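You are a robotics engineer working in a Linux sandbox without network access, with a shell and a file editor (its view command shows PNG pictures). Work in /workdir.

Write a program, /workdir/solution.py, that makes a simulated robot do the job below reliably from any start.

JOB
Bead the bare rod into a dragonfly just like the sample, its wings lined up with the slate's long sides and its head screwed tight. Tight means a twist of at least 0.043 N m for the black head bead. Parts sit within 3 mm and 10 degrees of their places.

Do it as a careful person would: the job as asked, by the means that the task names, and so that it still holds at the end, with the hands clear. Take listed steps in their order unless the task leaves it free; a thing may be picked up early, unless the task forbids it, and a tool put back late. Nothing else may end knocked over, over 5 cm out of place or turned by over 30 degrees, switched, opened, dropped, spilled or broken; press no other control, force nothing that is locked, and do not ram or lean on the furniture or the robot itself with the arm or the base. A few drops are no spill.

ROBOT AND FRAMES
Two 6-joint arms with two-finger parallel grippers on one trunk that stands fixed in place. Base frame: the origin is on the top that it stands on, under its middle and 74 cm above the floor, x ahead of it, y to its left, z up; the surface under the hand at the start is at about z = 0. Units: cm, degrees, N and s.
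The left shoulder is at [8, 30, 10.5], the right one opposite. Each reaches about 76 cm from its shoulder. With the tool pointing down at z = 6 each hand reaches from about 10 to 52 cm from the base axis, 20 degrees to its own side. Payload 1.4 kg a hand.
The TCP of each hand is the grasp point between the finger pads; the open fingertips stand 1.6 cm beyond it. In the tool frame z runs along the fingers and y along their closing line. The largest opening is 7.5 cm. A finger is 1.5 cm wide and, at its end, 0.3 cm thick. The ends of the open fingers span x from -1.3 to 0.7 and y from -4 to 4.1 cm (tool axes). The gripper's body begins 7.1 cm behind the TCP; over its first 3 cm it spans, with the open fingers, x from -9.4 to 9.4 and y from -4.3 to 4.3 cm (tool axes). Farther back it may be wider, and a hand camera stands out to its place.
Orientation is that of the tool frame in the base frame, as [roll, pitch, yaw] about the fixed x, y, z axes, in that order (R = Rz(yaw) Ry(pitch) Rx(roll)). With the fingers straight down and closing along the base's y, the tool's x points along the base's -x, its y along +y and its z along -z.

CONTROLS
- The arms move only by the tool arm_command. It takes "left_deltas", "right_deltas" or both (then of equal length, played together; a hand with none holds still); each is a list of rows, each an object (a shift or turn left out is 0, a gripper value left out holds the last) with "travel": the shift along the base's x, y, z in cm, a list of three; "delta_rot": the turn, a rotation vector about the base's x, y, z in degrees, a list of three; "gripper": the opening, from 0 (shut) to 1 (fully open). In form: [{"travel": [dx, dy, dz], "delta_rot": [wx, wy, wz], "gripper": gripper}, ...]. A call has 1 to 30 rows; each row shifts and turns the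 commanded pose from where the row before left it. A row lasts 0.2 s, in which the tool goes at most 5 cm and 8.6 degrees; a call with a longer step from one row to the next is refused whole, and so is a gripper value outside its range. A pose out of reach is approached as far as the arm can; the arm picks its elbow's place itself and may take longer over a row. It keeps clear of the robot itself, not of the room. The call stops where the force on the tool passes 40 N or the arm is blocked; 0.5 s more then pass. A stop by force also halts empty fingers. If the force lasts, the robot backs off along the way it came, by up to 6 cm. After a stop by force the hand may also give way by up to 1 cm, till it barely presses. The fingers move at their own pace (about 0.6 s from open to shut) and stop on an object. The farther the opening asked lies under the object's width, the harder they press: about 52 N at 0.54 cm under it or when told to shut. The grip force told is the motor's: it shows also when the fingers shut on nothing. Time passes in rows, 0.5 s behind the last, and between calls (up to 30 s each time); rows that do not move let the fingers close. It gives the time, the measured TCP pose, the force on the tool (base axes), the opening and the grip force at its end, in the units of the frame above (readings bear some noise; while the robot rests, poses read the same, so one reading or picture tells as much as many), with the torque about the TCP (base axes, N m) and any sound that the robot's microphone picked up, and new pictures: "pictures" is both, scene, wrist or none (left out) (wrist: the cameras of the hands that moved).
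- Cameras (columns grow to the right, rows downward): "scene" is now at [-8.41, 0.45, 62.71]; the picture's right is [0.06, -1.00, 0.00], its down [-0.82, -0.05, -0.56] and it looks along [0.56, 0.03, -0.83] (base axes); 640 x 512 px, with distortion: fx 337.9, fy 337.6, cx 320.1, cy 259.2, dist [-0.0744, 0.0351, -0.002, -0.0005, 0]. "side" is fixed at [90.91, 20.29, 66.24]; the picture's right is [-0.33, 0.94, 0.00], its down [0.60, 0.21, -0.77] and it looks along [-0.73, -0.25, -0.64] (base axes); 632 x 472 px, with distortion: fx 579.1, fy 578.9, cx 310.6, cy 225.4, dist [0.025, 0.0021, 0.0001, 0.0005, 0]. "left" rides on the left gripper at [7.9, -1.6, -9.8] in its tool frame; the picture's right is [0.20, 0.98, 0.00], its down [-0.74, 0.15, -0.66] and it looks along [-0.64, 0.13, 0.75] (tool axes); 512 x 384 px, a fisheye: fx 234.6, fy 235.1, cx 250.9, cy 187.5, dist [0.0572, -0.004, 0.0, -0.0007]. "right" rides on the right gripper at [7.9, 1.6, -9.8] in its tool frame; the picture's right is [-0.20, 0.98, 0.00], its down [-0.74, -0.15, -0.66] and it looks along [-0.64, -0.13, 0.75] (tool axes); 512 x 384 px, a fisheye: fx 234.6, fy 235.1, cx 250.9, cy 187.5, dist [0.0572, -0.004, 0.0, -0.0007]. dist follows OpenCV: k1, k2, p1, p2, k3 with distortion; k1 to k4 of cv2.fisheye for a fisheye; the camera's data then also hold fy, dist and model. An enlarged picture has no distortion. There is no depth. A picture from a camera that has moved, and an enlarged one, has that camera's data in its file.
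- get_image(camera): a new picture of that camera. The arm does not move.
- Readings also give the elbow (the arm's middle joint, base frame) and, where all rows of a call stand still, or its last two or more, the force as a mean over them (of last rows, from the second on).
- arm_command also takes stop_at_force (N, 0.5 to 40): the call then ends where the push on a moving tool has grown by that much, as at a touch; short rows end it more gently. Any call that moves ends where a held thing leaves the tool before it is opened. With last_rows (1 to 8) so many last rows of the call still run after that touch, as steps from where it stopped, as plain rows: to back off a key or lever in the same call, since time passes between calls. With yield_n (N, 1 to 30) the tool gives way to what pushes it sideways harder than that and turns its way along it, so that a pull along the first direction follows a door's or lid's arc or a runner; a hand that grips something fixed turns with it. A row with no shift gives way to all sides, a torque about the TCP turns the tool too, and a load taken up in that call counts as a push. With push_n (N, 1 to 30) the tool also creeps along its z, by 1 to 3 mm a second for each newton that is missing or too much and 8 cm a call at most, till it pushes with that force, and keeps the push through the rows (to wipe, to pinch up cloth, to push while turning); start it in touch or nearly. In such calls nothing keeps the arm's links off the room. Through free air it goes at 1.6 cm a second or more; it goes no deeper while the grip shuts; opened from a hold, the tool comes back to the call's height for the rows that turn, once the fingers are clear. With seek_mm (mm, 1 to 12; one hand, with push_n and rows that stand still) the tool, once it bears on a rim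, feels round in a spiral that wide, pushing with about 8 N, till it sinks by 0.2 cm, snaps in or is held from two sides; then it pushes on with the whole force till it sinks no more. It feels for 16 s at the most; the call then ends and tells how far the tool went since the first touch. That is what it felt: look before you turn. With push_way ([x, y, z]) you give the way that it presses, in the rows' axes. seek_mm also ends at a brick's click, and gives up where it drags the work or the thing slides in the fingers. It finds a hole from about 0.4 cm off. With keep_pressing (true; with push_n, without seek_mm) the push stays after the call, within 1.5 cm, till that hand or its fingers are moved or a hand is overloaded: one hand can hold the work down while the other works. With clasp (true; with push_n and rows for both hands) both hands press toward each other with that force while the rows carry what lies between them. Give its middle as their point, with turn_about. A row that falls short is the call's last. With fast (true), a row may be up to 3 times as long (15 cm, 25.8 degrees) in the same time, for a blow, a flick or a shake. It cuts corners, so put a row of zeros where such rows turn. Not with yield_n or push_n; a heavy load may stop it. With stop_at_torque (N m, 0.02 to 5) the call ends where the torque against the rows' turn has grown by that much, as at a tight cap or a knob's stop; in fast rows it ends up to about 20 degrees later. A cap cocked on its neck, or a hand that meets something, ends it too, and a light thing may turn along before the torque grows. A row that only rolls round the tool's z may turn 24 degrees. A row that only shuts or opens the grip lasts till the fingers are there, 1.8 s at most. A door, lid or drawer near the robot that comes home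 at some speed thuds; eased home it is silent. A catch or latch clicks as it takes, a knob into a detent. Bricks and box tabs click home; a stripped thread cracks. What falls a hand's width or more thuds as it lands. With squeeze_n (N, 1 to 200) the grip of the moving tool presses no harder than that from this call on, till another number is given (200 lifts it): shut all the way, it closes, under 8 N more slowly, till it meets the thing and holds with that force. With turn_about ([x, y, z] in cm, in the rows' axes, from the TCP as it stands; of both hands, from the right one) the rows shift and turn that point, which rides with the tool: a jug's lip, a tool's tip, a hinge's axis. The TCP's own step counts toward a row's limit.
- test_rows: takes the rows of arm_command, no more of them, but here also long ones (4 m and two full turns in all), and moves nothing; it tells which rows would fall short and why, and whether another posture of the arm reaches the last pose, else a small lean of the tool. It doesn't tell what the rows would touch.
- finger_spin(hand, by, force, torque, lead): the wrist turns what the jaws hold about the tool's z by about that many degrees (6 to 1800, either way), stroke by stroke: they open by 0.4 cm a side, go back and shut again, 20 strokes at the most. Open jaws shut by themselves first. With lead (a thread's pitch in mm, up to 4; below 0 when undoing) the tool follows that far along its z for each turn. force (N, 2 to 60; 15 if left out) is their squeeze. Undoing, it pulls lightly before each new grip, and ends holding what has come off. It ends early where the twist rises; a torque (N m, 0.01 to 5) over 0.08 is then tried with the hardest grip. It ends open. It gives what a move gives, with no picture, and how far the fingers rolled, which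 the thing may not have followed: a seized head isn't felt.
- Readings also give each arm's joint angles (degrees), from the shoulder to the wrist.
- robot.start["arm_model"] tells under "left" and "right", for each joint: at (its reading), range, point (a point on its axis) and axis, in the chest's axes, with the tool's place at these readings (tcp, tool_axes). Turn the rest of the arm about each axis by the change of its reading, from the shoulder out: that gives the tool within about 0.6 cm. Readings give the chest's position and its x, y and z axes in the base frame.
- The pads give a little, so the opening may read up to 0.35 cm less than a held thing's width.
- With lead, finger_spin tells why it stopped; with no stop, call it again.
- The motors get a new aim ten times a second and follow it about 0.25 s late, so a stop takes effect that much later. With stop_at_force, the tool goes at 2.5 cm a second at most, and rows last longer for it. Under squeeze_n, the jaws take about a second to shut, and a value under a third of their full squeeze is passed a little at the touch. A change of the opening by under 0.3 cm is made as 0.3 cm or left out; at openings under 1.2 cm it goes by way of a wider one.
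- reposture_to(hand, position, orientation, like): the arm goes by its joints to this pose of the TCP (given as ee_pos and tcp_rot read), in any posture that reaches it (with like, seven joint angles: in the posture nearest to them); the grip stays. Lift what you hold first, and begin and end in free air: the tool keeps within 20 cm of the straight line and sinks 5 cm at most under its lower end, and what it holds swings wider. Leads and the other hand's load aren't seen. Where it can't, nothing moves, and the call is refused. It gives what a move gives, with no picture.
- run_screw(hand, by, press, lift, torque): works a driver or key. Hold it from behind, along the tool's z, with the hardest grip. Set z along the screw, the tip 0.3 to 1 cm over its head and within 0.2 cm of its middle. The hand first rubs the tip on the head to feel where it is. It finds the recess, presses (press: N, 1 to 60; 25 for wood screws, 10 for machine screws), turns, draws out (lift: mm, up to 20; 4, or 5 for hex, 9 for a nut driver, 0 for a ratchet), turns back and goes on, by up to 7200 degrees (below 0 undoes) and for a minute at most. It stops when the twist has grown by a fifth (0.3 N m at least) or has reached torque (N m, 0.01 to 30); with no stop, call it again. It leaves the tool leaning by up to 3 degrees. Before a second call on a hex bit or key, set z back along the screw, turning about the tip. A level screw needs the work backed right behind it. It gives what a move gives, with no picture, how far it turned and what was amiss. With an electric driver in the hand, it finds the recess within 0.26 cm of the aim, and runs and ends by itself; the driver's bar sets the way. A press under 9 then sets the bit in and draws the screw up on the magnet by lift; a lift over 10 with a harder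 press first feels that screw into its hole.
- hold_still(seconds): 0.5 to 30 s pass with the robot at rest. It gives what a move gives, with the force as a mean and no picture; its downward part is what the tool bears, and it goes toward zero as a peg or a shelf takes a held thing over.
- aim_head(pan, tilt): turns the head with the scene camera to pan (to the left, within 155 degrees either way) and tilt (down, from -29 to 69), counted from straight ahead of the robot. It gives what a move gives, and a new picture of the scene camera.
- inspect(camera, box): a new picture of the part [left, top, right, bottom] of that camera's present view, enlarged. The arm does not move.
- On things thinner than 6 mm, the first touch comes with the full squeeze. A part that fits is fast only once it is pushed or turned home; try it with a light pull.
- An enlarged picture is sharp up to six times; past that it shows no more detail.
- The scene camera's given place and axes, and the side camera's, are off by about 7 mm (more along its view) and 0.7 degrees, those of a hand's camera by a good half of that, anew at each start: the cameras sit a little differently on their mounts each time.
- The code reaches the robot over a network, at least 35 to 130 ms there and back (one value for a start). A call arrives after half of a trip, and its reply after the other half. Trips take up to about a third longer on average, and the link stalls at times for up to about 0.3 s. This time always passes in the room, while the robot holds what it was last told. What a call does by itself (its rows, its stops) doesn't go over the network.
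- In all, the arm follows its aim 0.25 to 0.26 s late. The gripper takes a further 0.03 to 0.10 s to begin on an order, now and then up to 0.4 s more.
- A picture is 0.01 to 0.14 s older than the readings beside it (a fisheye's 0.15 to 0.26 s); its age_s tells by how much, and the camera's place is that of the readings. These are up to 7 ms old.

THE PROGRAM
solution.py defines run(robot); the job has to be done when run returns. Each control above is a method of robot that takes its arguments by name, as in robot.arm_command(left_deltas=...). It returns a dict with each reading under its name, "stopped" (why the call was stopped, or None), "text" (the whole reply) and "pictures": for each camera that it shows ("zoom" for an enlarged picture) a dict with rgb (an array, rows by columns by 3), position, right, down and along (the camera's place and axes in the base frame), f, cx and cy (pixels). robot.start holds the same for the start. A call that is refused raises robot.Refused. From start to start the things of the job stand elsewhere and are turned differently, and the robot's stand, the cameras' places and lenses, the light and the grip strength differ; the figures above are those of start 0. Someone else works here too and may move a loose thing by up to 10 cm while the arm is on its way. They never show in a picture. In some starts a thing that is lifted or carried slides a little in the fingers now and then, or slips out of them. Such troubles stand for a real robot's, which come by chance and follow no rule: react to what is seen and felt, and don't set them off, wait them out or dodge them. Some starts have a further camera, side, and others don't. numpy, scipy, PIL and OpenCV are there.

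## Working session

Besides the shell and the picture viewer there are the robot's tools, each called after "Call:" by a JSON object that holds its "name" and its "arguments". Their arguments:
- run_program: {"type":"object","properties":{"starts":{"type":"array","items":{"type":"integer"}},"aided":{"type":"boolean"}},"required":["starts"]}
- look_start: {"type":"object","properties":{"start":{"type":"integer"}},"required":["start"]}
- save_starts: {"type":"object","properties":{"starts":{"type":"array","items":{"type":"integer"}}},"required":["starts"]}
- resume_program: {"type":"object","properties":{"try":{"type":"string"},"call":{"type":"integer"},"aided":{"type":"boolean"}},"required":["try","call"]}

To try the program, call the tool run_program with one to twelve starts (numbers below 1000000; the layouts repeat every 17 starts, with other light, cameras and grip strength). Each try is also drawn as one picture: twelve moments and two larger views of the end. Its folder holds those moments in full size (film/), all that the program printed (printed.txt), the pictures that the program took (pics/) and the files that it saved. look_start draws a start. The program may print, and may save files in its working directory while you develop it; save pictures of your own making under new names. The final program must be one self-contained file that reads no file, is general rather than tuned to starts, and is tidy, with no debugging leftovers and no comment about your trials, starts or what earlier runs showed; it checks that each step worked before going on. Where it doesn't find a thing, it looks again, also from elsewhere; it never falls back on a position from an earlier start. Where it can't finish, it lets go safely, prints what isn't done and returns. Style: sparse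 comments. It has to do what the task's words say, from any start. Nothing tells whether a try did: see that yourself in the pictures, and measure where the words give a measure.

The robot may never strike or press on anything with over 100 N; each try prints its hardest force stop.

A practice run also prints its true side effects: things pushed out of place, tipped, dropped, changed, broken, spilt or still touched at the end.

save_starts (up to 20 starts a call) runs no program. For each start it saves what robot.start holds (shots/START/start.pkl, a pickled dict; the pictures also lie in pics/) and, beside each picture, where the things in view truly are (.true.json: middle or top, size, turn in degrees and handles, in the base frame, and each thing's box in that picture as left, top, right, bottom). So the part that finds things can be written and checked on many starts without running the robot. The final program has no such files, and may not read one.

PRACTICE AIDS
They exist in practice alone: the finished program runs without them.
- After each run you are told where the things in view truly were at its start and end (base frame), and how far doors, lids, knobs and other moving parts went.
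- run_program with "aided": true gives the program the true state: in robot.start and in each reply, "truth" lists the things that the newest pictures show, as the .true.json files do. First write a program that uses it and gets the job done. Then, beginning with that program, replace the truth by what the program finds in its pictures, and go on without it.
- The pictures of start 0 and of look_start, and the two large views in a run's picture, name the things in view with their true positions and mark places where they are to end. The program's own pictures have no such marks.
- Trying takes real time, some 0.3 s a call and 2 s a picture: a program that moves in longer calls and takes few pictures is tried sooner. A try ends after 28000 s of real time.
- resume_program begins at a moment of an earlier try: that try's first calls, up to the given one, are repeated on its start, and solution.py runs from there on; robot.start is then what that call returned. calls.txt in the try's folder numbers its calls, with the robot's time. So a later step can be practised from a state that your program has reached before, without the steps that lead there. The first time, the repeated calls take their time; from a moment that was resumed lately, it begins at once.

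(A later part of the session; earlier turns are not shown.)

View /workdir/v/m.png

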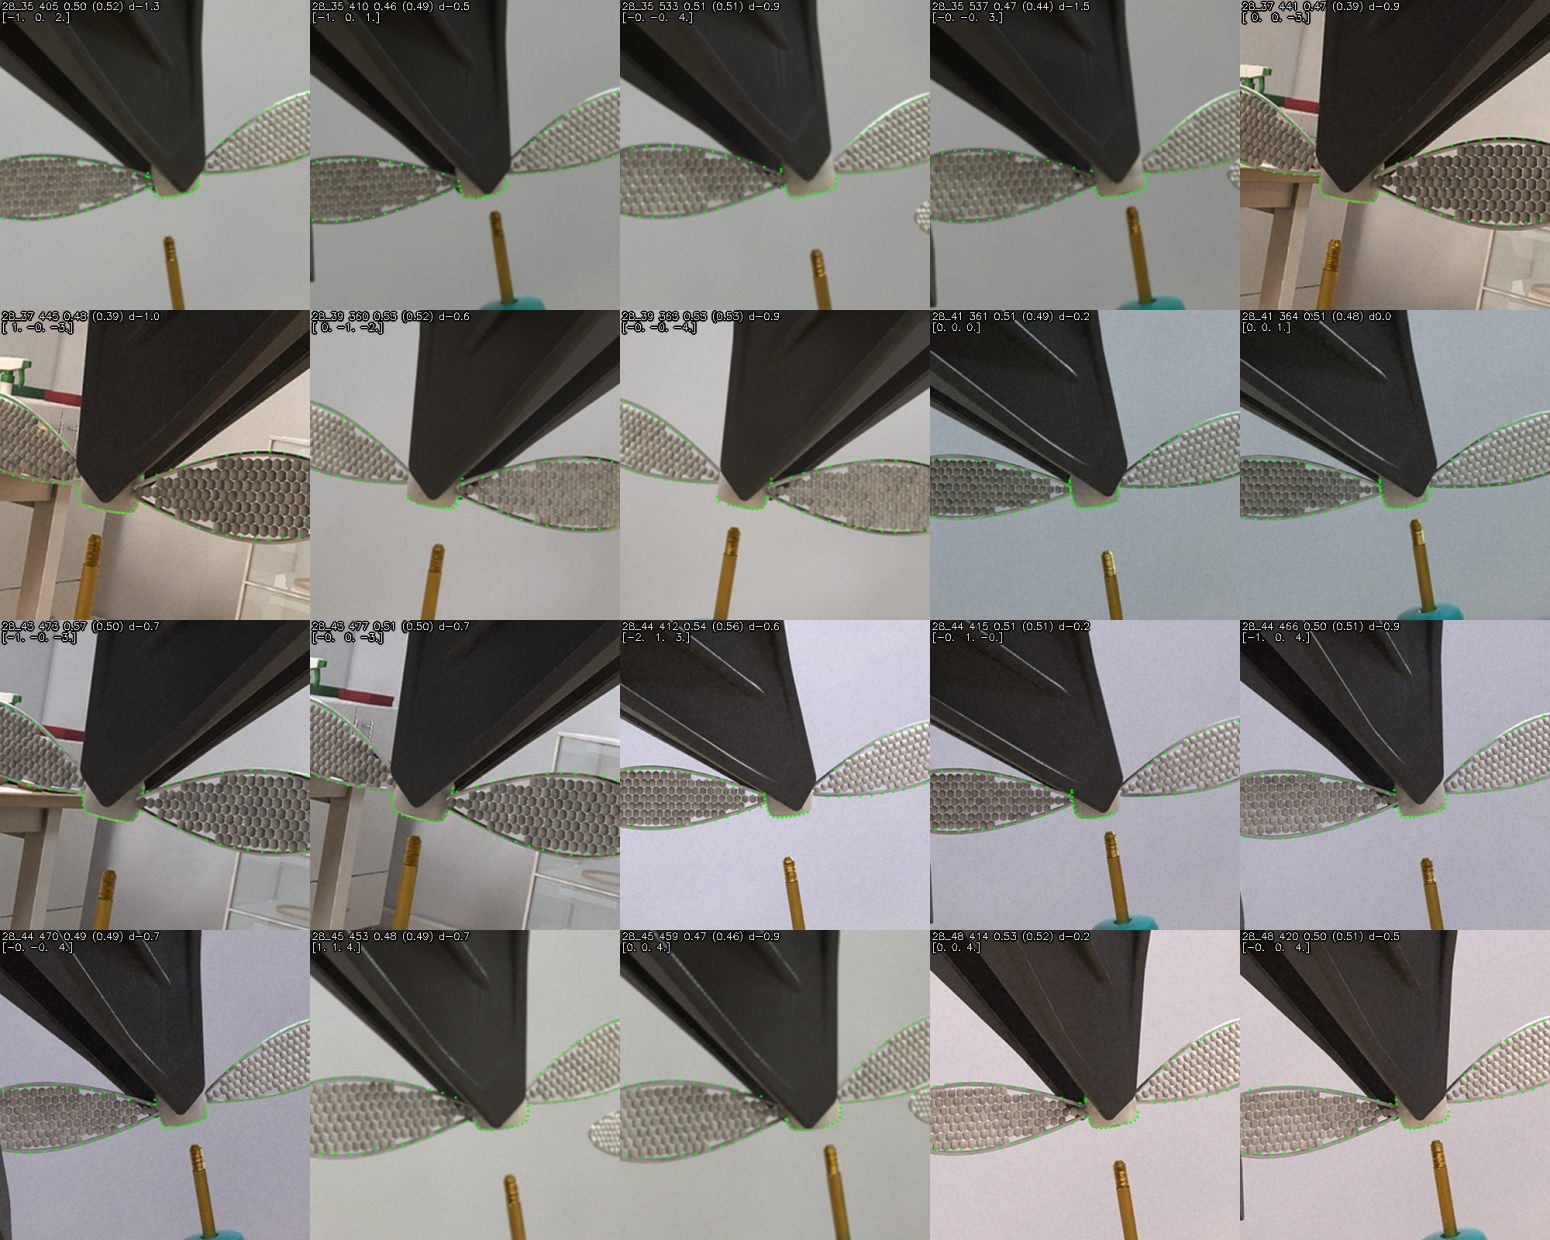

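```bash
cd /workdir && wc -l src/*.py && cat src/j_run.py && cat src/i_finish.py
```

```text
  143 src/a_geom.py
  414 src/b_vision.py
  253 src/c_arm.py
  203 src/d_survey.py
  101 src/e_room.py
  134 src/f_bench.py
  257 src/g_grasp.py
  191 src/h_thread.py
  193 src/i_finish.py
   93 src/j_run.py
 1982 total
# ---------------------------------------------------------------- the job


def fetch(bench, shape, whim):
    """Picks such a part up, and gives the arm that holds it."""
    if not any(part.shape is shape for part in bench.parts):
        bench.search_by_hand(shape)
    for _ in range(4):
        parts = sorted((part for part in bench.parts if part.shape is shape), key=lambda part: -part.score)
        grasps = [choose_grasp(bench, part, whim) for part in parts[:bench.order[bench.done:].count(shape)]]
        if not any(grasps):
            raise Setback(f'the {full_name(shape)} is out of reach')
        grasp = max(filter(None, grasps), key=lambda g: g.cost)
        if pick(bench, grasp):
            return grasp.arm
    raise Setback(f'it is not clear how the {full_name(shape)} lies')


def add_part(bench, whim):
    shape = bench.order[bench.done]
    for _ in range(5):
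        arm = fetch(bench, shape, whim)
        choice = handling_cost(arm, shape, arm.load.pose.R, bench.stand, 5) < 7 and choose_yaw(bench, arm)
        if choice:
            break
        set_down(bench, arm)
    else:
        raise Setback(f'the {full_name(shape)} could not be stood up')
    bench.tried = bench.done
    thread(bench, arm, *choice)
    if shape is HEAD:
        start_thread(bench, arm)
    else:
        let_go(arm)
    if not is_threaded(bench, bench.other(arm)):
        raise Setback(f'the {full_name(shape)} did not go on the rod')
    bench.done += 1


def get_acquainted(bench):
    """Each hand learns its errors from the bare stand, and has its say on what the sample is made of."""
    for arm in bench.arms:
        watch(bench, arm)
        slate, score = locate(arm.look(bench.stand.p, 2.5), SLATE, bench.stand, 4, 2, 5)
        if score > 0.2:
            arm.learn(slate, bench.stand, (4 * X, 4 * Y, -4 * X, -4 * Y), 0.5)
        if not find_tip(bench, arm):
            raise Setback('the rod is not where it was')
        view = arm.look(bench.sample.p + Z * ROD_LENGTH / 2, 2)
        bench.readings.append(read_stack(view, Pose(locate(view, SLATE, bench.sample, 2, 1, 3)[0].p, bench.sample.R)))
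    votes = [(sum(fit for other, fit in bench.readings if other == order), order) for order, _ in bench.readings]
    vote, order = max(votes, key=lambda vote: vote[0])
    if vote < 0.3:
        raise Setback('the sample could not be read')
    bench.order = order


def free_hands(bench):
    for arm in bench.arms:
        if arm.load and arm.width > 0.6:
            set_down(bench, arm)
        arm.load = None


def work(bench, whim):
    free_hands(bench)
    bench.survey()
    if not bench.order:
        get_acquainted(bench)
    elif bench.tried == bench.done and is_threaded(bench, bench.arms[0]):
        bench.done += 1
    while bench.done < len(bench.order):
        if bench.done and bench.order[bench.done - 1].blades:
            line_up_wings(bench)
        add_part(bench, whim)
        whim = 0
    screw_tight(bench)
    line_up_wings(bench)


def run(robot):
    bench, failures = Bench(robot), []
    for arm in bench.arms:
        arm.calibrate()
    while len(failures) < 12 and failures.count(bench.done) < 4:
        try:
            work(bench, 0.5 * failures.count(bench.done))
            break
        except Setback as setback:
            print(f'Setback: {setback}.')
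            failures.append(bench.done)
    for arm in bench.arms:
        bench.park(arm)
# ---------------------------------------------------------------- lining the wings up

COMB_RADIUS = 3.3


def wing_errors(bench):
    """For each pair of wings on the rod, its angle to the slate's long sides."""
    view, errors = bench.look_at_stand(), {}
    for part in bench.stack()[:bench.done]:
        if part.shape.blades:
            pose, fit = wing_direction(view, part.shape, part.pose, np.arange(-90, 90.))
            if fit < 0.2:
                raise Setback(f'the {full_name(part.shape)} are not to be seen on the rod')
            errors[part.shape] = wrap(bearing(bench.stand.R.T @ pose.R[:, 0]), 180)
    return errors


def astride(hub, azimuth, tilt, back=0):
    """The tool's pose with its fingers on both sides of the near blade."""
    height = hub.shape.blades[0].points[:, 2].mean() - 0.2
    return aimed(hub.pose.p - (COMB_RADIUS + back) * heading(azimuth) + Z * (height + 0.3 * back), azimuth, tilt, CORNER)


def comb(bench, shape, error, bias):
    """Leads the near blade round between the open fingers, and closes them until it has no play."""
    hub, plans = next(part for part in bench.stack() if part.shape is shape), []
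    things = [part for part in bench.things() if norm((part.pose.p - hub.pose.p)[:2]) > 1]
    for arm in bench.arms:
        for line in bearing(hub.pose.R[:, 0]) + bias + np.array([0, 180]):
            for tilt in (55, 62):
                azimuths = line + np.linspace(error - np.clip(error, -15, 15), 0, 8)
                q, ok = arm.solve([astride(hub, azimuths[0], tilt, 4.5), *(astride(hub, a, tilt) for a in azimuths)])
                room = min(3, clearance(arm, q, FULL_OPENING, things).min()) if ok.all() else -9
                plans.append((room + min(arm.slack(q).min(), 40) / 100, arm, tilt, azimuths, q[0]))
    room, arm, tilt, azimuths, posture = max(plans, key=lambda plan: plan[0])
    if room < 1:
        raise Setback(f'the {full_name(shape)} are out of reach')
    bench.travel(arm, posture, FULL_OPENING)
    for back in (4.5, 0):
        if not find_tip(bench, arm):
            raise Setback('the rod is not where it was')
        if back:
            arm.follow(arm.solve([astride(hub, a, tilt).shifted(arm.rod_offset) for a in azimuths], arm.q)[0], 1)
    arm.settle(astride(hub, azimuths[-1], tilt).shifted(arm.rod_offset), 0.08, 0.3, 3)
    for opening in (3, 1.5, 0.45, 3):
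        arm.grip(opening, 4)
    arm.glide(astride(hub, azimuths[-1], tilt, 6).shifted(arm.rod_offset), 1)


def line_up_wings(bench):
    biases = {}
    for attempt in range(8):
        errors = wing_errors(bench)
        astray = [shape for shape in errors if abs(errors[shape]) > 4.5 + 0.4 * attempt]
        if not astray:
            return
        shape = astray[0]
        biases[shape] = np.clip(biases[shape] - 0.6 * errors[shape], -8, 8) if shape in biases else 0
        comb(bench, shape, errors[shape], biases[shape])
    raise Setback('the wings could not be lined up')


# ---------------------------------------------------------------- screwing the head on

THREAD_TURNS = 6


def widest_stroke(bench, arm, other_posture):
    """The tilt and the falling azimuths of the longest clockwise stroke that the hand has room for."""
    middle, other = bench.stack()[-1].pose.p + Z * THREAD_LENGTH, (bench.other(arm), other_posture)
    azimuths, strokes = arm.bearing_of(middle) + np.arange(50, -51, -5), []
    things = [part for part in bench.things() if norm((part.pose.p - middle)[:2]) > 1]
    for tilt in (35, 40, 45, 50):
        q, ok = arm.solve([aimed(middle, azimuth, tilt) for azimuth in azimuths])
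        ok &= (arm.slack(q) > 2) & (clearance(arm, q, 4, things, None, other) > 2)
        strokes += [(tilt, azimuths[run]) for run in np.split(np.arange(len(ok)), np.flatnonzero(np.diff(ok)) + 1) if ok[run[0]]]
    return max(strokes, key=lambda stroke: len(stroke[1]) - stroke[0] / 4, default=(0, []))


class Screwing:
    """One hand that turns the head stroke by stroke, by circling it."""

    def __init__(self, bench, arm):
        self.bench, self.arm = bench, arm
        self.tilt, self.azimuths = widest_stroke(bench, arm, bench.other(arm).q)
        if len(self.azimuths) < 5:
            raise Setback(f'the {arm.name} hand has no room to turn the head')
        self.marks, self.middles = np.linspace(self.azimuths[-1], self.azimuths[0], 4), []
        middle = bench.stack(arm)[-1].pose.p + Z * THREAD_LENGTH / 2
        bench.travel(arm, arm.nearest(aimed(middle + 2.5 * Z - heading(self.marks[0]), self.marks[0], self.tilt)), 4)
        middle = self.find_head(middle, 2.5).p
        for mark in self.marks:
            arm.glide(aimed(middle + 0.2 * Z, mark, self.tilt))
            head = self.find_head(middle, 1)
            middle = head.p
            self.middles.append(middle)
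        self.phase, self.lead = bearing(head.R[:, 0]), np.zeros(3)
        self.middles = np.array(self.middles)  # the readings put the head at another place for each azimuth

    def find_head(self, middle, reach):
        view = self.arm.look(middle, 3 if reach > 1 else 6)
        hidden = self.arm.cover(self.arm.tool.into(middle), view.pose.p)
        seen, score = locate(view, HEAD, Pose(middle, np.eye(3)), reach, 0.5 * reach, 3, None if reach > 1 else hidden)
        if score < 0.35:
            raise Setback('the head is not on the rod')
        return seen

    def circle(self, azimuths, point, lead=0, **options):
        middles = np.stack([np.interp(azimuths, self.marks, column) for column in self.middles.T], 1)
        points = np.linspace(point, point + lead, len(azimuths))
        path, _ = self.arm.solve([aimed(m, a, self.tilt, p) for m, a, p in zip(middles, azimuths, points)], self.arm.q)
        return self.arm.follow(path, **options)

    def stroke(self, squeeze, span=100, **options):
        """Turns the fingers with the head by up to span, and brings them back. Gives how far they turned."""
        arm = self.arm
        miss = arm.tool.into(self.middles[-1]) - GRIP_POINT
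        self.lead = np.clip(self.lead - 0.6 * miss, -0.5, 0.5)
        if np.any(np.abs(miss) > [0.25, 0.15, 0.25]):
            arm.settle(aimed(self.middles[-1], self.azimuths[0], self.tilt), 0.17, 0.2, 2, GRIP_POINT)
        point, start = arm.tool.into(self.middles[-1]) * [1, 0, 1], bearing(arm.tool.R[:, 2])
        arm.grip(0, squeeze)
        if arm.width < 1.5:
            raise Setback('the fingers missed the head')
        self.circle(self.azimuths[1:span // 5 + 1], point, **options)
        turned = wrap(start - bearing(arm.tool.R[:, 2]))
        self.twist = arm.torque[2]
        arm.grip(3.6, SQUEEZE)
        self.circle(np.linspace(self.azimuths[0] - turned, self.azimuths[0], 12)[1:], GRIP_POINT, self.lead)
        head, phase = self.find_head(self.middles[-1], 1), self.phase
        self.middles += head.p - self.middles[-1]
        self.phase = bearing(head.R[:, 0])
        return turned, wrap(self.phase - phase, 360 / BELT_DOTS)


def start_thread(bench, arm):
    """Gives the head its first turn before the fingers let go of it."""
    middle = arm.tool.out(arm.load.pose.p)
    path, ok = arm.solve([arm.tool.turned(turn(-Z * a), middle) for a in range(5, 41, 5)], arm.q)
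    other = bench.other(arm)
    ok &= clearance(arm, path, 4, stacked(bench.sample, bench.order) + FIXTURES, None, (other, other.q)) > 1.5
    if ok[0]:
        arm.follow(path[np.logical_and.accumulate(ok)])
    let_go(arm)


def plan_hold(bench, arm):
    """The pose in which the shut fingers press on the slate, with the most room left for the other hand."""
    spots = [bench.stand.out([x, y, 0]) for x in (-3.3, -1.7, 0, 1.7, 3.3) for y in (-2.5, 0, 2.5) if np.hypot(x, y) > 2.4]
    turns = [attitude(arm.bearing_of(bench.stand.p) + swing, tilt, roll)
             for swing in range(-45, 46, 15) for tilt in (40, 48, 56) for roll in (0, 45, 90, -45, -90)]
    poses = [Pose(spot - R @ CORNER, R) for spot in spots for R in turns]
    q, ok = arm.solve(poses)
    middles, radii = body(arm, q, 0)
    lever = norm(middles[0] - poses[0].out(CORNER), axis=1)
    around = bench.floors() + [part for part in bench.things() if part.pose is not bench.stand]
    room = np.where(ok, ((distance_to(around, middles) - radii) / np.interp(lever, [1, 20], [0.7, 1.3])).min(1), -9)
    chosen = [k for k in np.argsort(-room)[:60] if room[k] > 1]
    spans = [len(widest_stroke(bench, bench.other(arm), q[k])[1]) for k in chosen]
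    merits = [min(span, 12) / 4 + min(room[k], 2.5) - norm(poses[k].out(CORNER) - bench.stand.p) / 3 for k, span in zip(chosen, spans)]
    return (max(merits), poses[chosen[np.argmax(merits)]]) if chosen else (0, None)


def hold_slate(bench, arm, pose):
    back = 3.5 * Z - 2 * pose.R[:, 2] * [1, 1, 0]
    bench.travel(arm, arm.nearest(pose.shifted(back)), 4)
    foot = bench.stack()[0]
    seen, score = locate(arm.look(foot.pose.p, 3), foot.shape, foot.pose, 2.5, 1.2, 4)
    if score < 0.3:
        raise Setback('the stand is not where it was')
    arm.grip(0)
    arm.glide(pose.shifted(seen.p - foot.pose.p + 1.5 * Z))
    arm.glide(pose.shifted(seen.p - foot.pose.p + 0.2 * Z), 0.7)
    arm.press_down(8)


def screw_tight(bench):
    bench.look_at_stand()
    (merit, pose), holder = max(((plan_hold(bench, arm), arm) for arm in bench.arms),
                                key=lambda plan: plan[0][0] + plan[1].distance_of(bench.stand.p) / 20)
    if pose is None:
        raise Setback('no hand has room to hold the slate')
    hold_slate(bench, holder, pose)
    screwing = Screwing(bench, bench.other(holder))
    still = 0
    while bench.turned < 360 * (THREAD_TURNS + 2) and still < 3:
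        turned, slip = screwing.stroke(3, 90)
        bench.turned += turned
        still = (still + 1) * (abs(slip) < 1.5)
    for squeeze in (4, 4, 6, 6, 8, 8, 12, 16, 24, 36, 50):
        screwing.stroke(squeeze, 40)
    for arm in bench.arms:
        arm.glide(hover_over(arm, arm.tool))
```

```bash
cd /workdir && cat src/g_grasp.py && cat src/h_thread.py
```

```text
# ---------------------------------------------------------------- picking parts up and setting them down

GRIP_POINT = np.array([0.25, 0, 1.28])
TILTS = (-32, -22, -10, 0, 12, 22, 28, 35, 40, 44, 47, 50)
SQUEEZE = 12


@dataclass
class Grasp:
    cost: float
    arm: Arm
    part: Part
    pose: Pose
    opening: float
    hover: np.ndarray


def aimed(place, azimuth, tilt, point=GRIP_POINT):
    """The tool's pose that has its point at that place."""
    R = attitude(azimuth, tilt)
    return Pose(place - R @ point, R)


def hover_over(arm, pose):
    outward = np.interp(arm.distance_of(pose.p), [22, 40], [1.5, -1.5])
    return pose.shifted(3.5 * Z + outward * heading(arm.bearing_of(pose.p)))


def lowest_point(part):
    return min(part.pose.out(solid.points)[:, 2].min() for solid in (part.shape, *part.shape.blades))


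def lowest_finger(pose, opening):
    balls = finger_balls(opening)
    return np.min(pose.out(balls[:, :3])[:, 2] - balls[:, 3])


def way_up(shape, R):
    """A part's axes in the tool's frame; a plain bead may as well count as upside down."""
    if shape is HEAD or shape.blades or R[:, 2] @ attitude(0, 10)[2] > 0:
        return R
    return R * [1, -1, -1]


def handling_cost(arm, shape, R, slate, grace=0):
    """How awkward a part is that has these axes in the tool's frame. Under 6 it can be threaded as it is."""
    x, y, z = up = way_up(shape, R)[:, 2]
    tilt, askew = np.degrees(np.arctan2(-x, -z)), np.degrees(np.arcsin(min(1, abs(y))))
    least = np.interp(arm.distance_of(slate.p), [40, 49, 58], [27, 37, 49])  # what the wrist needs over the rod
    if askew < 10 + grace and least - grace < tilt < 58 + grace:
        swing = abs(wrap(bearing(slate.R[:, 0]) - arm.bearing_of(slate.p), 180)) if shape.blades else 0
        return ((tilt - max(38, least + 5)) / 13) ** 2 + min(2.5, (swing / 35) ** 2)
    return 7 + min(angle(up, attitude(0, t)[2]) for t in (-30, -10, 10, 30, 48)) / 8


def plan_grasps(bench, arm, part, attitudes):
    shape, axis, plans = part.shape, part.pose.R[:, 2], []
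    bottom = part.pose.out(shape.points)[:, 2].min()
    for R in attitudes:
        askew, slope = abs(angle(R[:, 1], axis) - 90), abs(angle(R[:, 1], Z) - 90)
        askew = min(askew, 90 - askew if shape.height > shape.radius else 90)
        if askew > slope + 21 or (shape.blades and abs(R[:, 1] @ part.pose.R[:, 0]) > 0.2):
            continue
        cost = slope / 4 + askew / 5 + (wrap(bearing(-R[:, 0] + R[:, 2]) - arm.bearing_of(part.pose.p)) / 50) ** 2
        cost += handling_cost(arm, shape, R.T @ part.pose.R, bench.stand) + 6 * max(0, R[2, 0] + 0.4)
        cost += (arm.bearing_of(part.pose.p) / 60) ** 2
        for spare, extra in ((1.7, 0), (0.8, 1.5)) if slope < 5 else ((1.0, 0),):
            pose, opening = Pose(part.pose.p - R @ GRIP_POINT, R), 2 * shape.radius + spare
            rise = bottom + (0.28 if slope < 5 else 0.05) - lowest_finger(pose, opening)
            plans.append((cost + extra, pose.shifted(Z * max(0, rise)), opening))
    if not plans:
        return []
    costs, poses, openings = map(np.array, zip(*plans))
    q, ok = arm.solve([*poses, *(hover_over(arm, pose) for pose in poses)])
    q, floors, things, grasps = q.reshape(2, -1, 6), bench.floors(), bench.things(part), []
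    for opening in set(openings[ok.reshape(2, -1).all(0)]):
        chosen = np.flatnonzero(ok.reshape(2, -1).all(0) & (openings == opening))
        middles, radii = body(arm, q[:, chosen].reshape(-1, 6), opening)
        to_floor, to_things = ((distance_to(some, middles) - radii).reshape(2, len(chosen), -1).min(0) for some in (floors, things))
        lever = norm(middles[0] - poses[chosen[0]].out(CORNER), axis=1)
        spare = np.minimum(to_things / np.interp(lever, [1, 20], [0.25, 1.3]),
                           np.where((lever < 4) & (to_floor > -0.05), 9, to_floor / 0.7)).min(1)
        total = costs[chosen] + 4 * np.maximum(0, 2 - spare) ** 2 + 0.1 * np.maximum(0, 8 - arm.slack(q[0, chosen])) ** 2
        grasps += [Grasp(cost, arm, part, poses[k], opening, q[1, k]) for cost, k, s in zip(total, chosen, spare) if s > -0.3]
    return grasps


def choose_grasp(bench, part):
    """The easiest grasp; one with the jaws aslant only where no level one reaches."""
    line = bearing(part.pose.R[:, 0 if part.shape.blades else 2])
    grasps = []
    for arm in bench.arms:
        ways = [way for way in line + np.arange(0, 360, 10) if abs(wrap(way - arm.bearing_of(part.pose.p))) < 110]
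        grasps += plan_grasps(bench, arm, part, [attitude(way, tilt) for way in ways for tilt in TILTS])
    for arm in bench.arms:
        if 60 < arm.distance_of(part.pose.p) < 78 and all(grasp.cost > 9 for grasp in grasps):
            rolled = [attitude(arm.bearing_of(part.pose.p) + swing, tilt, side * roll) for swing in range(-30, 31, 10)
                      for tilt in range(47, 70, 3) for roll in range(10, 61, 10) for side in (1, -1)]
            grasps += plan_grasps(bench, arm, part, rolled)
    return min(grasps, key=lambda grasp: grasp.cost + bench.whim * bench.rng.normal(), default=None)


def examine(arm, part):
    """The part's pose as the hovering hand sees it."""
    shape = part.shape
    view = arm.look(part.pose.p, 3)
    pose, score = locate(view, shape, part.pose, 3, 1.2, 5)
    if score > 0.15:
        close = arm.look(pose.p)
        if shape.blades:
            pose, score = locate(close, shape, Pose(pose.p, part.pose.R), 0.5, 1, 5)
            pose, _ = wing_direction(view, shape, pose, np.arange(-40, 41.))
        else:
            fits = {rival: identify(close, rival, Pose(pose.p, part.pose.R), 0.5, 0.7, 5) for rival in rivals(shape)}
            pose, score = fits[shape]
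            score *= score > max(fit[1] for fit in fits.values()) - 0.1
    if score < 0.3:
        raise Setback(f'the {full_name(shape)} is not where it was')
    return pose


def close_in(arm, shape, thing, wanted):
    """Brings the jaws round a thing, to the tool pose wanted about its middle. Gives its pose as last seen."""
    def look():
        view = arm.look(thing.p)
        hidden = arm.cover(arm.tool.into(thing.p), view.pose.p)
        if shape.colour == 'pale':
            seen, score = locate_pale_hub(view, shape, first, hidden)
        else:
            seen, score = locate(view, shape, thing, 0.8, 0.3, 3, hidden)
        place = seen.p if score > 0.25 else thing.p
        return Pose(place, thing.R), arm.tool.out(CORNER) - wanted.out(CORNER) - place

    first = thing
    height = np.interp(arm.distance_of(thing.p), [55, 65], [0.9, 1.5])  # a stretched arm is less steady
    for attempt in range(8):
        goal = arm.raised(wanted.shifted(thing.p), height)
        if norm(goal.p - arm.tool.p) > 1.3:
            arm.glide(goal.shifted(0.3 * Z))
        arm.settle(goal, 0.22 * height, height - 0.55, 2)
        thing, miss = look()
        if norm(miss - miss[2] * arm.rise()) < 0.27 + 0.03 * attempt:
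            arm.sink_to(wanted.shifted(thing.p).out(CORNER)[2])
            thing, miss = look()
            if norm((miss @ arm.tool.R) * [1, 0.5, 1]) < 0.36 + 0.04 * attempt:
                return thing
            arm.sink(-height)
    raise Setback(f'the fingers could not be brought round the {full_name(shape)}')


def pick(bench, grasp):
    """Takes the part. False where a close look shows it lying otherwise than thought."""
    arm, part, shape = grasp.arm, grasp.part, grasp.part.shape
    bench.travel(arm, grasp.hover, grasp.opening)
    thing = examine(arm, part)
    if not (shape is HEAD or shape.blades) and thing.R[:, 2] @ part.pose.R[:, 2] < 0:
        thing = Pose(thing.p, thing.R * [1, -1, -1])
    if max(angle(thing.R.T, part.pose.R.T)[[0, 2] if shape.blades else [2]]) > 20:
        part.pose = at_rest(Pose(part.pose.p, thing.R))
        if not shape.blades:
            part.pose = part.pose.shifted(Z * (floor_under(bench.board, part.pose.p) - lowest_point(part)))
        return False
    if part.surveyed and not shape.blades and shape is not HEAD and max(angle(part.pose.R[:, 2], Z), angle(thing.R[:, 2], Z)) < 9:
        local = arm.tool.inverse() @ thing
        arm.learn(thing, part.pose)
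        thing = arm.tool @ local
    thing, wanted = at_rest(thing), grasp.pose.shifted(-part.pose.p)
    if shape.blades:
        wanted = wanted.turned(turn(Z * wrap(bearing(thing.R[:, 0]) - bearing(part.pose.R[:, 0]))), 0 * Z)
    thing = close_in(arm, shape, thing, wanted)
    held = arm.tool.inverse() @ thing
    arm.grip(0, SQUEEZE)
    bench.parts.remove(part)
    arm.load = Part(shape, Pose(held.p * [1, 0, 1], way_up(shape, held.R)))
    above = hover_over(arm, arm.tool)
    arm.glide(arm.raised(arm.tool, 1.5) if arm.distance_of(thing.p) > 58 else arm.tool.shifted(1.5 * Z), 0.7)
    arm.glide(above)
    look_at_load(arm)
    return True


def look_at_load(arm):
    """Checks that the part is still held, and whether it has slid or turned."""
    shape = arm.load.shape
    if arm.width < 0.6:
        arm.load = None
        raise Setback(f'the fingers have lost the {full_name(shape)}')
    guess = arm.tool @ arm.load.pose
    view = arm.look(guess.p, 4.5 if shape.blades else 6)
    hidden = arm.cover(arm.load.pose.p, view.pose.p)
    if shape.blades:
        starts = [guess @ Pose(0 * Z, turn(Z * yaw)) for yaw in np.arange(-24, 25, 1.5)]
        fits = [refine(view, shape.whole, start, start, 0.05, 2, hidden, 0.12) for start in starts]
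        seen, score = max(fits, key=lambda fit: fit[1] - abs(arm.tool.into(fit[0].p)[1]) / 2)
        seen = guess @ Pose(0 * Z, turn(Z * bearing(guess.R.T @ seen.R[:, 0])))
    else:
        seen, score = locate(view, shape, guess, 0.8, 0.2, 6, hidden)
        seen.R = seen.R if angle(seen.R[:, 2], guess.R[:, 2]) > 12 else guess.R
    if score > 0.25:
        held = arm.tool.inverse() @ seen
        arm.load.pose = Pose(np.clip(held.p, [-9, -0.1, -9], [9, 0.1, 9]), held.R)


def free_spots(bench, arm, shape):
    spots = np.dstack(np.meshgrid(np.arange(14, 60, 2.), np.arange(-30, 31, 2.), 0)).reshape(-1, 3)
    spots[:, 2] = floor_under(bench.board, spots)
    room = np.minimum(distance_to(bench.things(), spots + Z),
                      np.abs(outside(*past_edges(bench.board, spots).T)))
    wanted = 7 if shape.blades else 4.5
    cost = 3 * np.maximum(0, wanted - room) + np.abs(arm.distance_of(spots) - 33) / 5 + np.abs(spots[:, 1]) / 15
    return spots[np.argsort(cost + bench.rng.random(len(cost)))[:8]]


def set_down(bench, arm):
    """Puts the load on a free spot near by, as upright as the hand can turn it."""
    load, plans = arm.load, []
    for rank, spot in enumerate(free_spots(bench, arm, load.shape)):
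        for swing in range(-90, 91, 30):
            for tilt in TILTS:
                R = attitude(arm.bearing_of(spot) + swing, tilt)
                pose = Pose(spot - R @ load.pose.p, R)
                low = min(lowest_point(Part(load.shape, pose @ load.pose)), lowest_finger(pose, arm.width))
                cost = angle(R @ load.pose.R[:, 2], Z) / 4 + (swing / 50) ** 2 + rank / 5
                plans.append((cost, pose.shifted(Z * (spot[2] - low))))
    costs, poses = zip(*plans)
    q, ok = arm.solve([*poses, *(pose.shifted(3 * Z) for pose in poses)])
    ok &= (clearance(arm, q, 4, bench.things(), load) > 1.5) & (clearance(arm, q, 4, bench.floors()) > -0.01)
    costs = np.where(ok.reshape(2, -1).all(0), costs, np.inf)
    best = costs.argmin()
    if not np.isfinite(costs[best]):
        raise Setback(f'there is no free spot for the {full_name(load.shape)}')
    bench.travel(arm, q[len(poses) + best])
    look_at_load(arm)
    arm.glide(poses[best].shifted(0.7 * Z), 0.8)
    touch_down(arm, 2.5)
    arm.sink(-0.1)
    pose = poses[best] @ load.pose
    if angle(pose.R[:, 2], Z) < 35:
        pose = pose.turned(turn_between(pose.R[:, 2], Z), pose.p)
    bench.parts.append(Part(load.shape, at_rest(pose), surveyed=False))
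    let_go(arm)


def touch_down(arm, depth):
    """Lowers the hand by the shoulder, in small steps, until something bears it."""
    top, boost = arm.tool.p[2], 0
    while top - arm.tool.p[2] < depth and boost < 0.5:
        before = arm.tool.p[2]
        arm.sink(0.4, boost)
        boost += 0.3 * (before - arm.tool.p[2] < 0.15)
    return boost > 0.5


def let_go(arm):
    arm.load = None
    arm.grip(arm.width + 1.6, SQUEEZE)
    arm.glide(arm.tool.shifted(3.5 * Z))
# ---------------------------------------------------------------- threading


def clutter(bench, arm, poses):
    """From 0 to 1 for each pose of the tool: how nearly the sample stands behind the rod for its camera."""
    sights = unit(np.array([bench.stand.p - pose.out(arm.mount.p) for pose in poses]) * [1, 1, 0])
    apart = bench.sample.p - bench.stand.p
    return np.interp(np.abs(np.cross(sights, apart)[:, 2]), [2.5, 4, 8], [1, 0.2, 0]) * (sights @ apart > 0)


def watch(bench, arm, way=None, other=None):
    """Brings the arm's camera level with the rod's tip, looking about that way."""
    tip = bench.stand.p + Z * ROD_LENGTH
    way = arm.bearing_of(tip) + 14 * arm.side if way is None else way
    poses = [Pose(tip - distance * heading(azimuth) + 2.5 * Z, attitude(azimuth, tilt))
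             for azimuth in way + arm.side * (np.array([0, -10, 10, -20, 20, -30, -45]) - 14 * bench.whim)
             for tilt in (45, 52, 37, 60, 70) for distance in (14, 17, 12)]
    q, ok = arm.solve(poses)
    room = np.where(ok, clearance(arm, q, FULL_OPENING, bench.floors() + bench.things()), -9)
    if room.max() < 1.5:
        raise Setback(f'the {arm.name} hand has no place to watch the rod from')
    merits = np.minimum(room, 3) - 9 * (room < 1.5) - clutter(bench, arm, poses) - np.arange(len(poses)) / 100
    if other:
        merits += np.minimum(clearance(arm, q, FULL_OPENING, [], None, other), 4.5) / 4
    best = merits.argmax()
    if norm(arm.tool.p - poses[best].p) > 1.5 or not arm.watching:
        bench.travel(arm, q[best], FULL_OPENING)
        arm.watching = True


def free_rod(bench):
    return rod_shape(np.clip(ROD_LENGTH - sum(shape.height for shape in bench.order[:bench.done]), THREAD_LENGTH, 3.5))


def find_tip(bench, arm):
    """Where little of the rod is bare, the top bead leads to it."""
    rod, tip = free_rod(bench), bench.tip(arm)
    shape, guess, depth_spread = rod, Pose(tip, np.eye(3)), 0.3
    if rod.height < 3:
        beads = [part for part in bench.stack(arm)[:bench.done] if not part.shape.blades]
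        bead = max(beads[-2:], key=lambda part: part.shape.radius)
        shape, guess, depth_spread = bead.shape, bead.pose, 0.7
    seen, score = locate(arm.look(tip - Z, 3), shape, guess, 3, depth_spread, 4)
    if score > 0.45 and shape is rod:
        ray = unit(arm.lens.pose.into(seen.p))
        arm.learn(seen, guess.shifted(-arm.rod_offset), depth_weight=0)
        camera = arm.tool @ arm.mount
        seen.p = camera.out(ray * norm(guess.p - camera.p))
    if score > 0.3:
        arm.rod_offset += seen.p - guess.p
    return score > 0.3


def mouth_of(load):
    return load.pose.out([0, 0, -load.shape.height / 2])


def over_rod(bench, arm, yaw, gap):
    """The tool's pose that holds the load upright, turned to yaw, that far over the tip."""
    return Pose(bench.tip(arm) + Z * (gap + arm.load.shape.height / 2), turn(Z * yaw)) @ arm.load.pose.inverse()


def choose_yaw(bench, arm):
    """How to turn the load over the rod, and the posture for it; None where the arm can't."""
    shape, yaws = arm.load.shape, np.arange(0, 360, 2.)
    poses = [over_rod(bench, arm, yaw, gap) for gap in (0.8, 3) for yaw in yaws]
    q, ok = arm.chain.solve(poses, tolerance=0.9)
    (low, high), ok = q.reshape(2, -1, 6), ok[:len(yaws)]
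    swings = wrap(np.array([bearing(pose.R[:, 2]) for pose in poses[:len(yaws)]]) - arm.bearing_of(bench.stand.p))
    costs = np.abs(swings - 12 * (1 if shape is HEAD else arm.side)) / 10 + 2 * clutter(bench, arm, poses[:len(yaws)])
    if shape.blades:
        costs += np.abs(wrap(yaws - bearing(bench.stand.R[:, 0]), 180))
    room = clearance(arm, high, 4, bench.things())
    best = (costs + 20 * np.maximum(0, 2 - room) + 3 * np.maximum(0, 2 - arm.slack(low)) + 1000 * ~ok).argmin()
    if not ok[best] or room[best] < 0.8:
        return None
    return yaws[best], arm.nearest(poses[len(yaws) + best], mouth_of(arm.load))


def look_at_tip(bench, seer, shape):
    return seer.look(bench.tip(seer) + 0.5 * Z, 4 if shape.blades else 5 if seer.load else 6)


def see_load(arm, seer, view, shift=0):
    """The arm's load in the seer's view, or None."""
    shape, guess = arm.load.shape, (arm.tool @ arm.load.pose).shifted(seer.rod_offset - arm.rod_offset + shift)
    spreads = (0.5, 0.15, 3) if seer is arm else (1.4, 1.2, (3, 8, 3)) if shape.blades else (1.4, 0.15, 5)
    seen, score = locate(view, shape.whole, guess, *spreads, arm.cover(arm.load.pose.p, view.pose.p))
    return Part(shape, seen) if score > 0.22 else None


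def measure_gap(bench, arm):
    """From the rod's tip to the mouth of the load, as both hands' cameras see it; None where they don't."""
    rod, load, axes, offsets = free_rod(bench), arm.load, [], []
    for seer in (arm, bench.other(arm)):
        view = look_at_tip(bench, seer, load.shape)
        tip, score = locate(view, rod, Pose(bench.tip(seer), np.eye(3)), min(1, rod.height / 1.5), 0.3, 4)
        if score < 0.25:
            return None
        shift = (tip.p - bench.tip(seer)) * (seer is not arm)
        seen = None if seer is arm and load.shape.blades else see_load(arm, seer, view, shift)
        if seer is arm and not (seen and abs(arm.tool.into(seen.pose.p)[1]) < 0.2):
            seen = Part(load.shape, arm.tool @ load.pose)
        if not seen:
            return None
        seer.rod_offset += shift
        sight = tip.p - view.pose.p
        across = unit(np.cross(sight, Z))
        for axis in [across] if seer is arm else [across, unit(np.cross(across, sight))]:
            axes.append(axis)
            offsets.append(axis @ unit(mouth_of(seen) - view.pose.p) * norm(sight))
    gap = np.linalg.solve(axes, offsets)
    note_lean(arm, seen.pose, tip.R[:, 2] if rod.height > 1.5 else Z, sight)
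    arm.rod_offset += arm.tool.out(mouth_of(load)) - gap - bench.tip(arm)
    return gap


def note_lean(arm, seen, upright, sight):
    """Where the load is seen to have turned about the jaws' line, its pose in the hand follows."""
    believed, sight = (arm.tool @ arm.load.pose).R[:, 2], unit(sight)
    share = sight @ arm.tool.R[:, 1]
    lean = sight @ (turn_of(turn_between(upright, seen.R[:, 2])) - turn_of(turn_between(Z, believed)))
    if abs(lean) > 5 and abs(share) > 0.5:
        arm.load.pose = arm.load.pose.turned(turn(Y * 0.7 * lean / share), arm.load.pose.p)


def slide_on(bench, arm, gap):
    """Lowers the load over the tip, and tells whether the other hand sees it well down."""
    watcher = bench.other(arm)
    depth, enough = (0.3, -0.05) if arm.load.shape is HEAD else (0.8, 0.45)
    for boost in (0, 0.2):
        arm.sink(gap + depth, boost)
        seen = see_load(arm, watcher, look_at_tip(bench, watcher, arm.load.shape))
        gap = (mouth_of(seen) - bench.tip(watcher) if seen else arm.tool.out(mouth_of(arm.load)) - bench.tip(arm))[2]
        if gap < -enough:
            return True
    arm.sink(gap - 1)
    return False


def thread(bench, arm, yaw, posture):
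    """Sets the load on the rod's tip."""
    watcher = bench.other(arm)
    way = bearing(arm.chain.pose(posture).R[:, 2]) + (72 if arm.load.shape.blades else 58) * arm.side
    if clearance(arm, posture, arm.width, [], arm.load, (watcher, watcher.q))[0] < 3:
        watch(bench, watcher, way, (arm, posture))
    bench.travel(arm, posture)
    watch(bench, watcher, way, (arm, posture))
    if np.abs(arm.q - posture).max() > 5:
        bench.travel(arm, posture, make_way=False)
    gap, blind = None, 0
    for attempt in range(14):
        if gap is None:
            look_at_load(arm)
            blind += 1
            if blind > 5 or not find_tip(bench, watcher):
                break
            find_tip(bench, arm)
            arm.glide(over_rod(bench, arm, yaw, 1.2))
        gap = measure_gap(bench, arm)
        if gap is None:
            yaw += 3 * blind * (-1) ** blind
            continue
        mouth = mouth_of(arm.load)
        slant = arm.rise(mouth)
        if norm((gap - slant * (gap[2] + 0.15))[:2]) > 0.12 + 0.008 * attempt or gap[2] > 1:
            arm.settle(arm.raised(over_rod(bench, arm, yaw, -0.15), 0.75, mouth), 0.09, 0.25, 4, mouth)
        elif slide_on(bench, arm, gap[2]):
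            return
        else:
            gap = None
    raise Setback(f'the {full_name(arm.load.shape)} could not be lined up with the rod')


def shows_threaded(bench, arm):
    part = bench.stack(arm)[bench.done]
    view = arm.look(part.pose.p, 4 if part.shape.blades else 5)
    if part.shape.blades:
        part.pose, _ = wing_direction(view, part.shape, part.pose)
    seen, score = locate(view, part.shape.whole, part.pose, 1.2, 0.5, 3)
    return score > (0.25 if part.shape.blades else 0.4) and abs(seen.p[2] - part.pose.p[2] - 0.4 * (part.shape is HEAD)) < 0.6


def is_threaded(bench, arm):
    """Whether the next part is seen in its place on the rod, by that hand or else by the other."""
    for seer in (arm, bench.other(arm)):
        if not seer.watching:
            watch(bench, seer)
        if shows_threaded(bench, seer):
            return True
    return False
```

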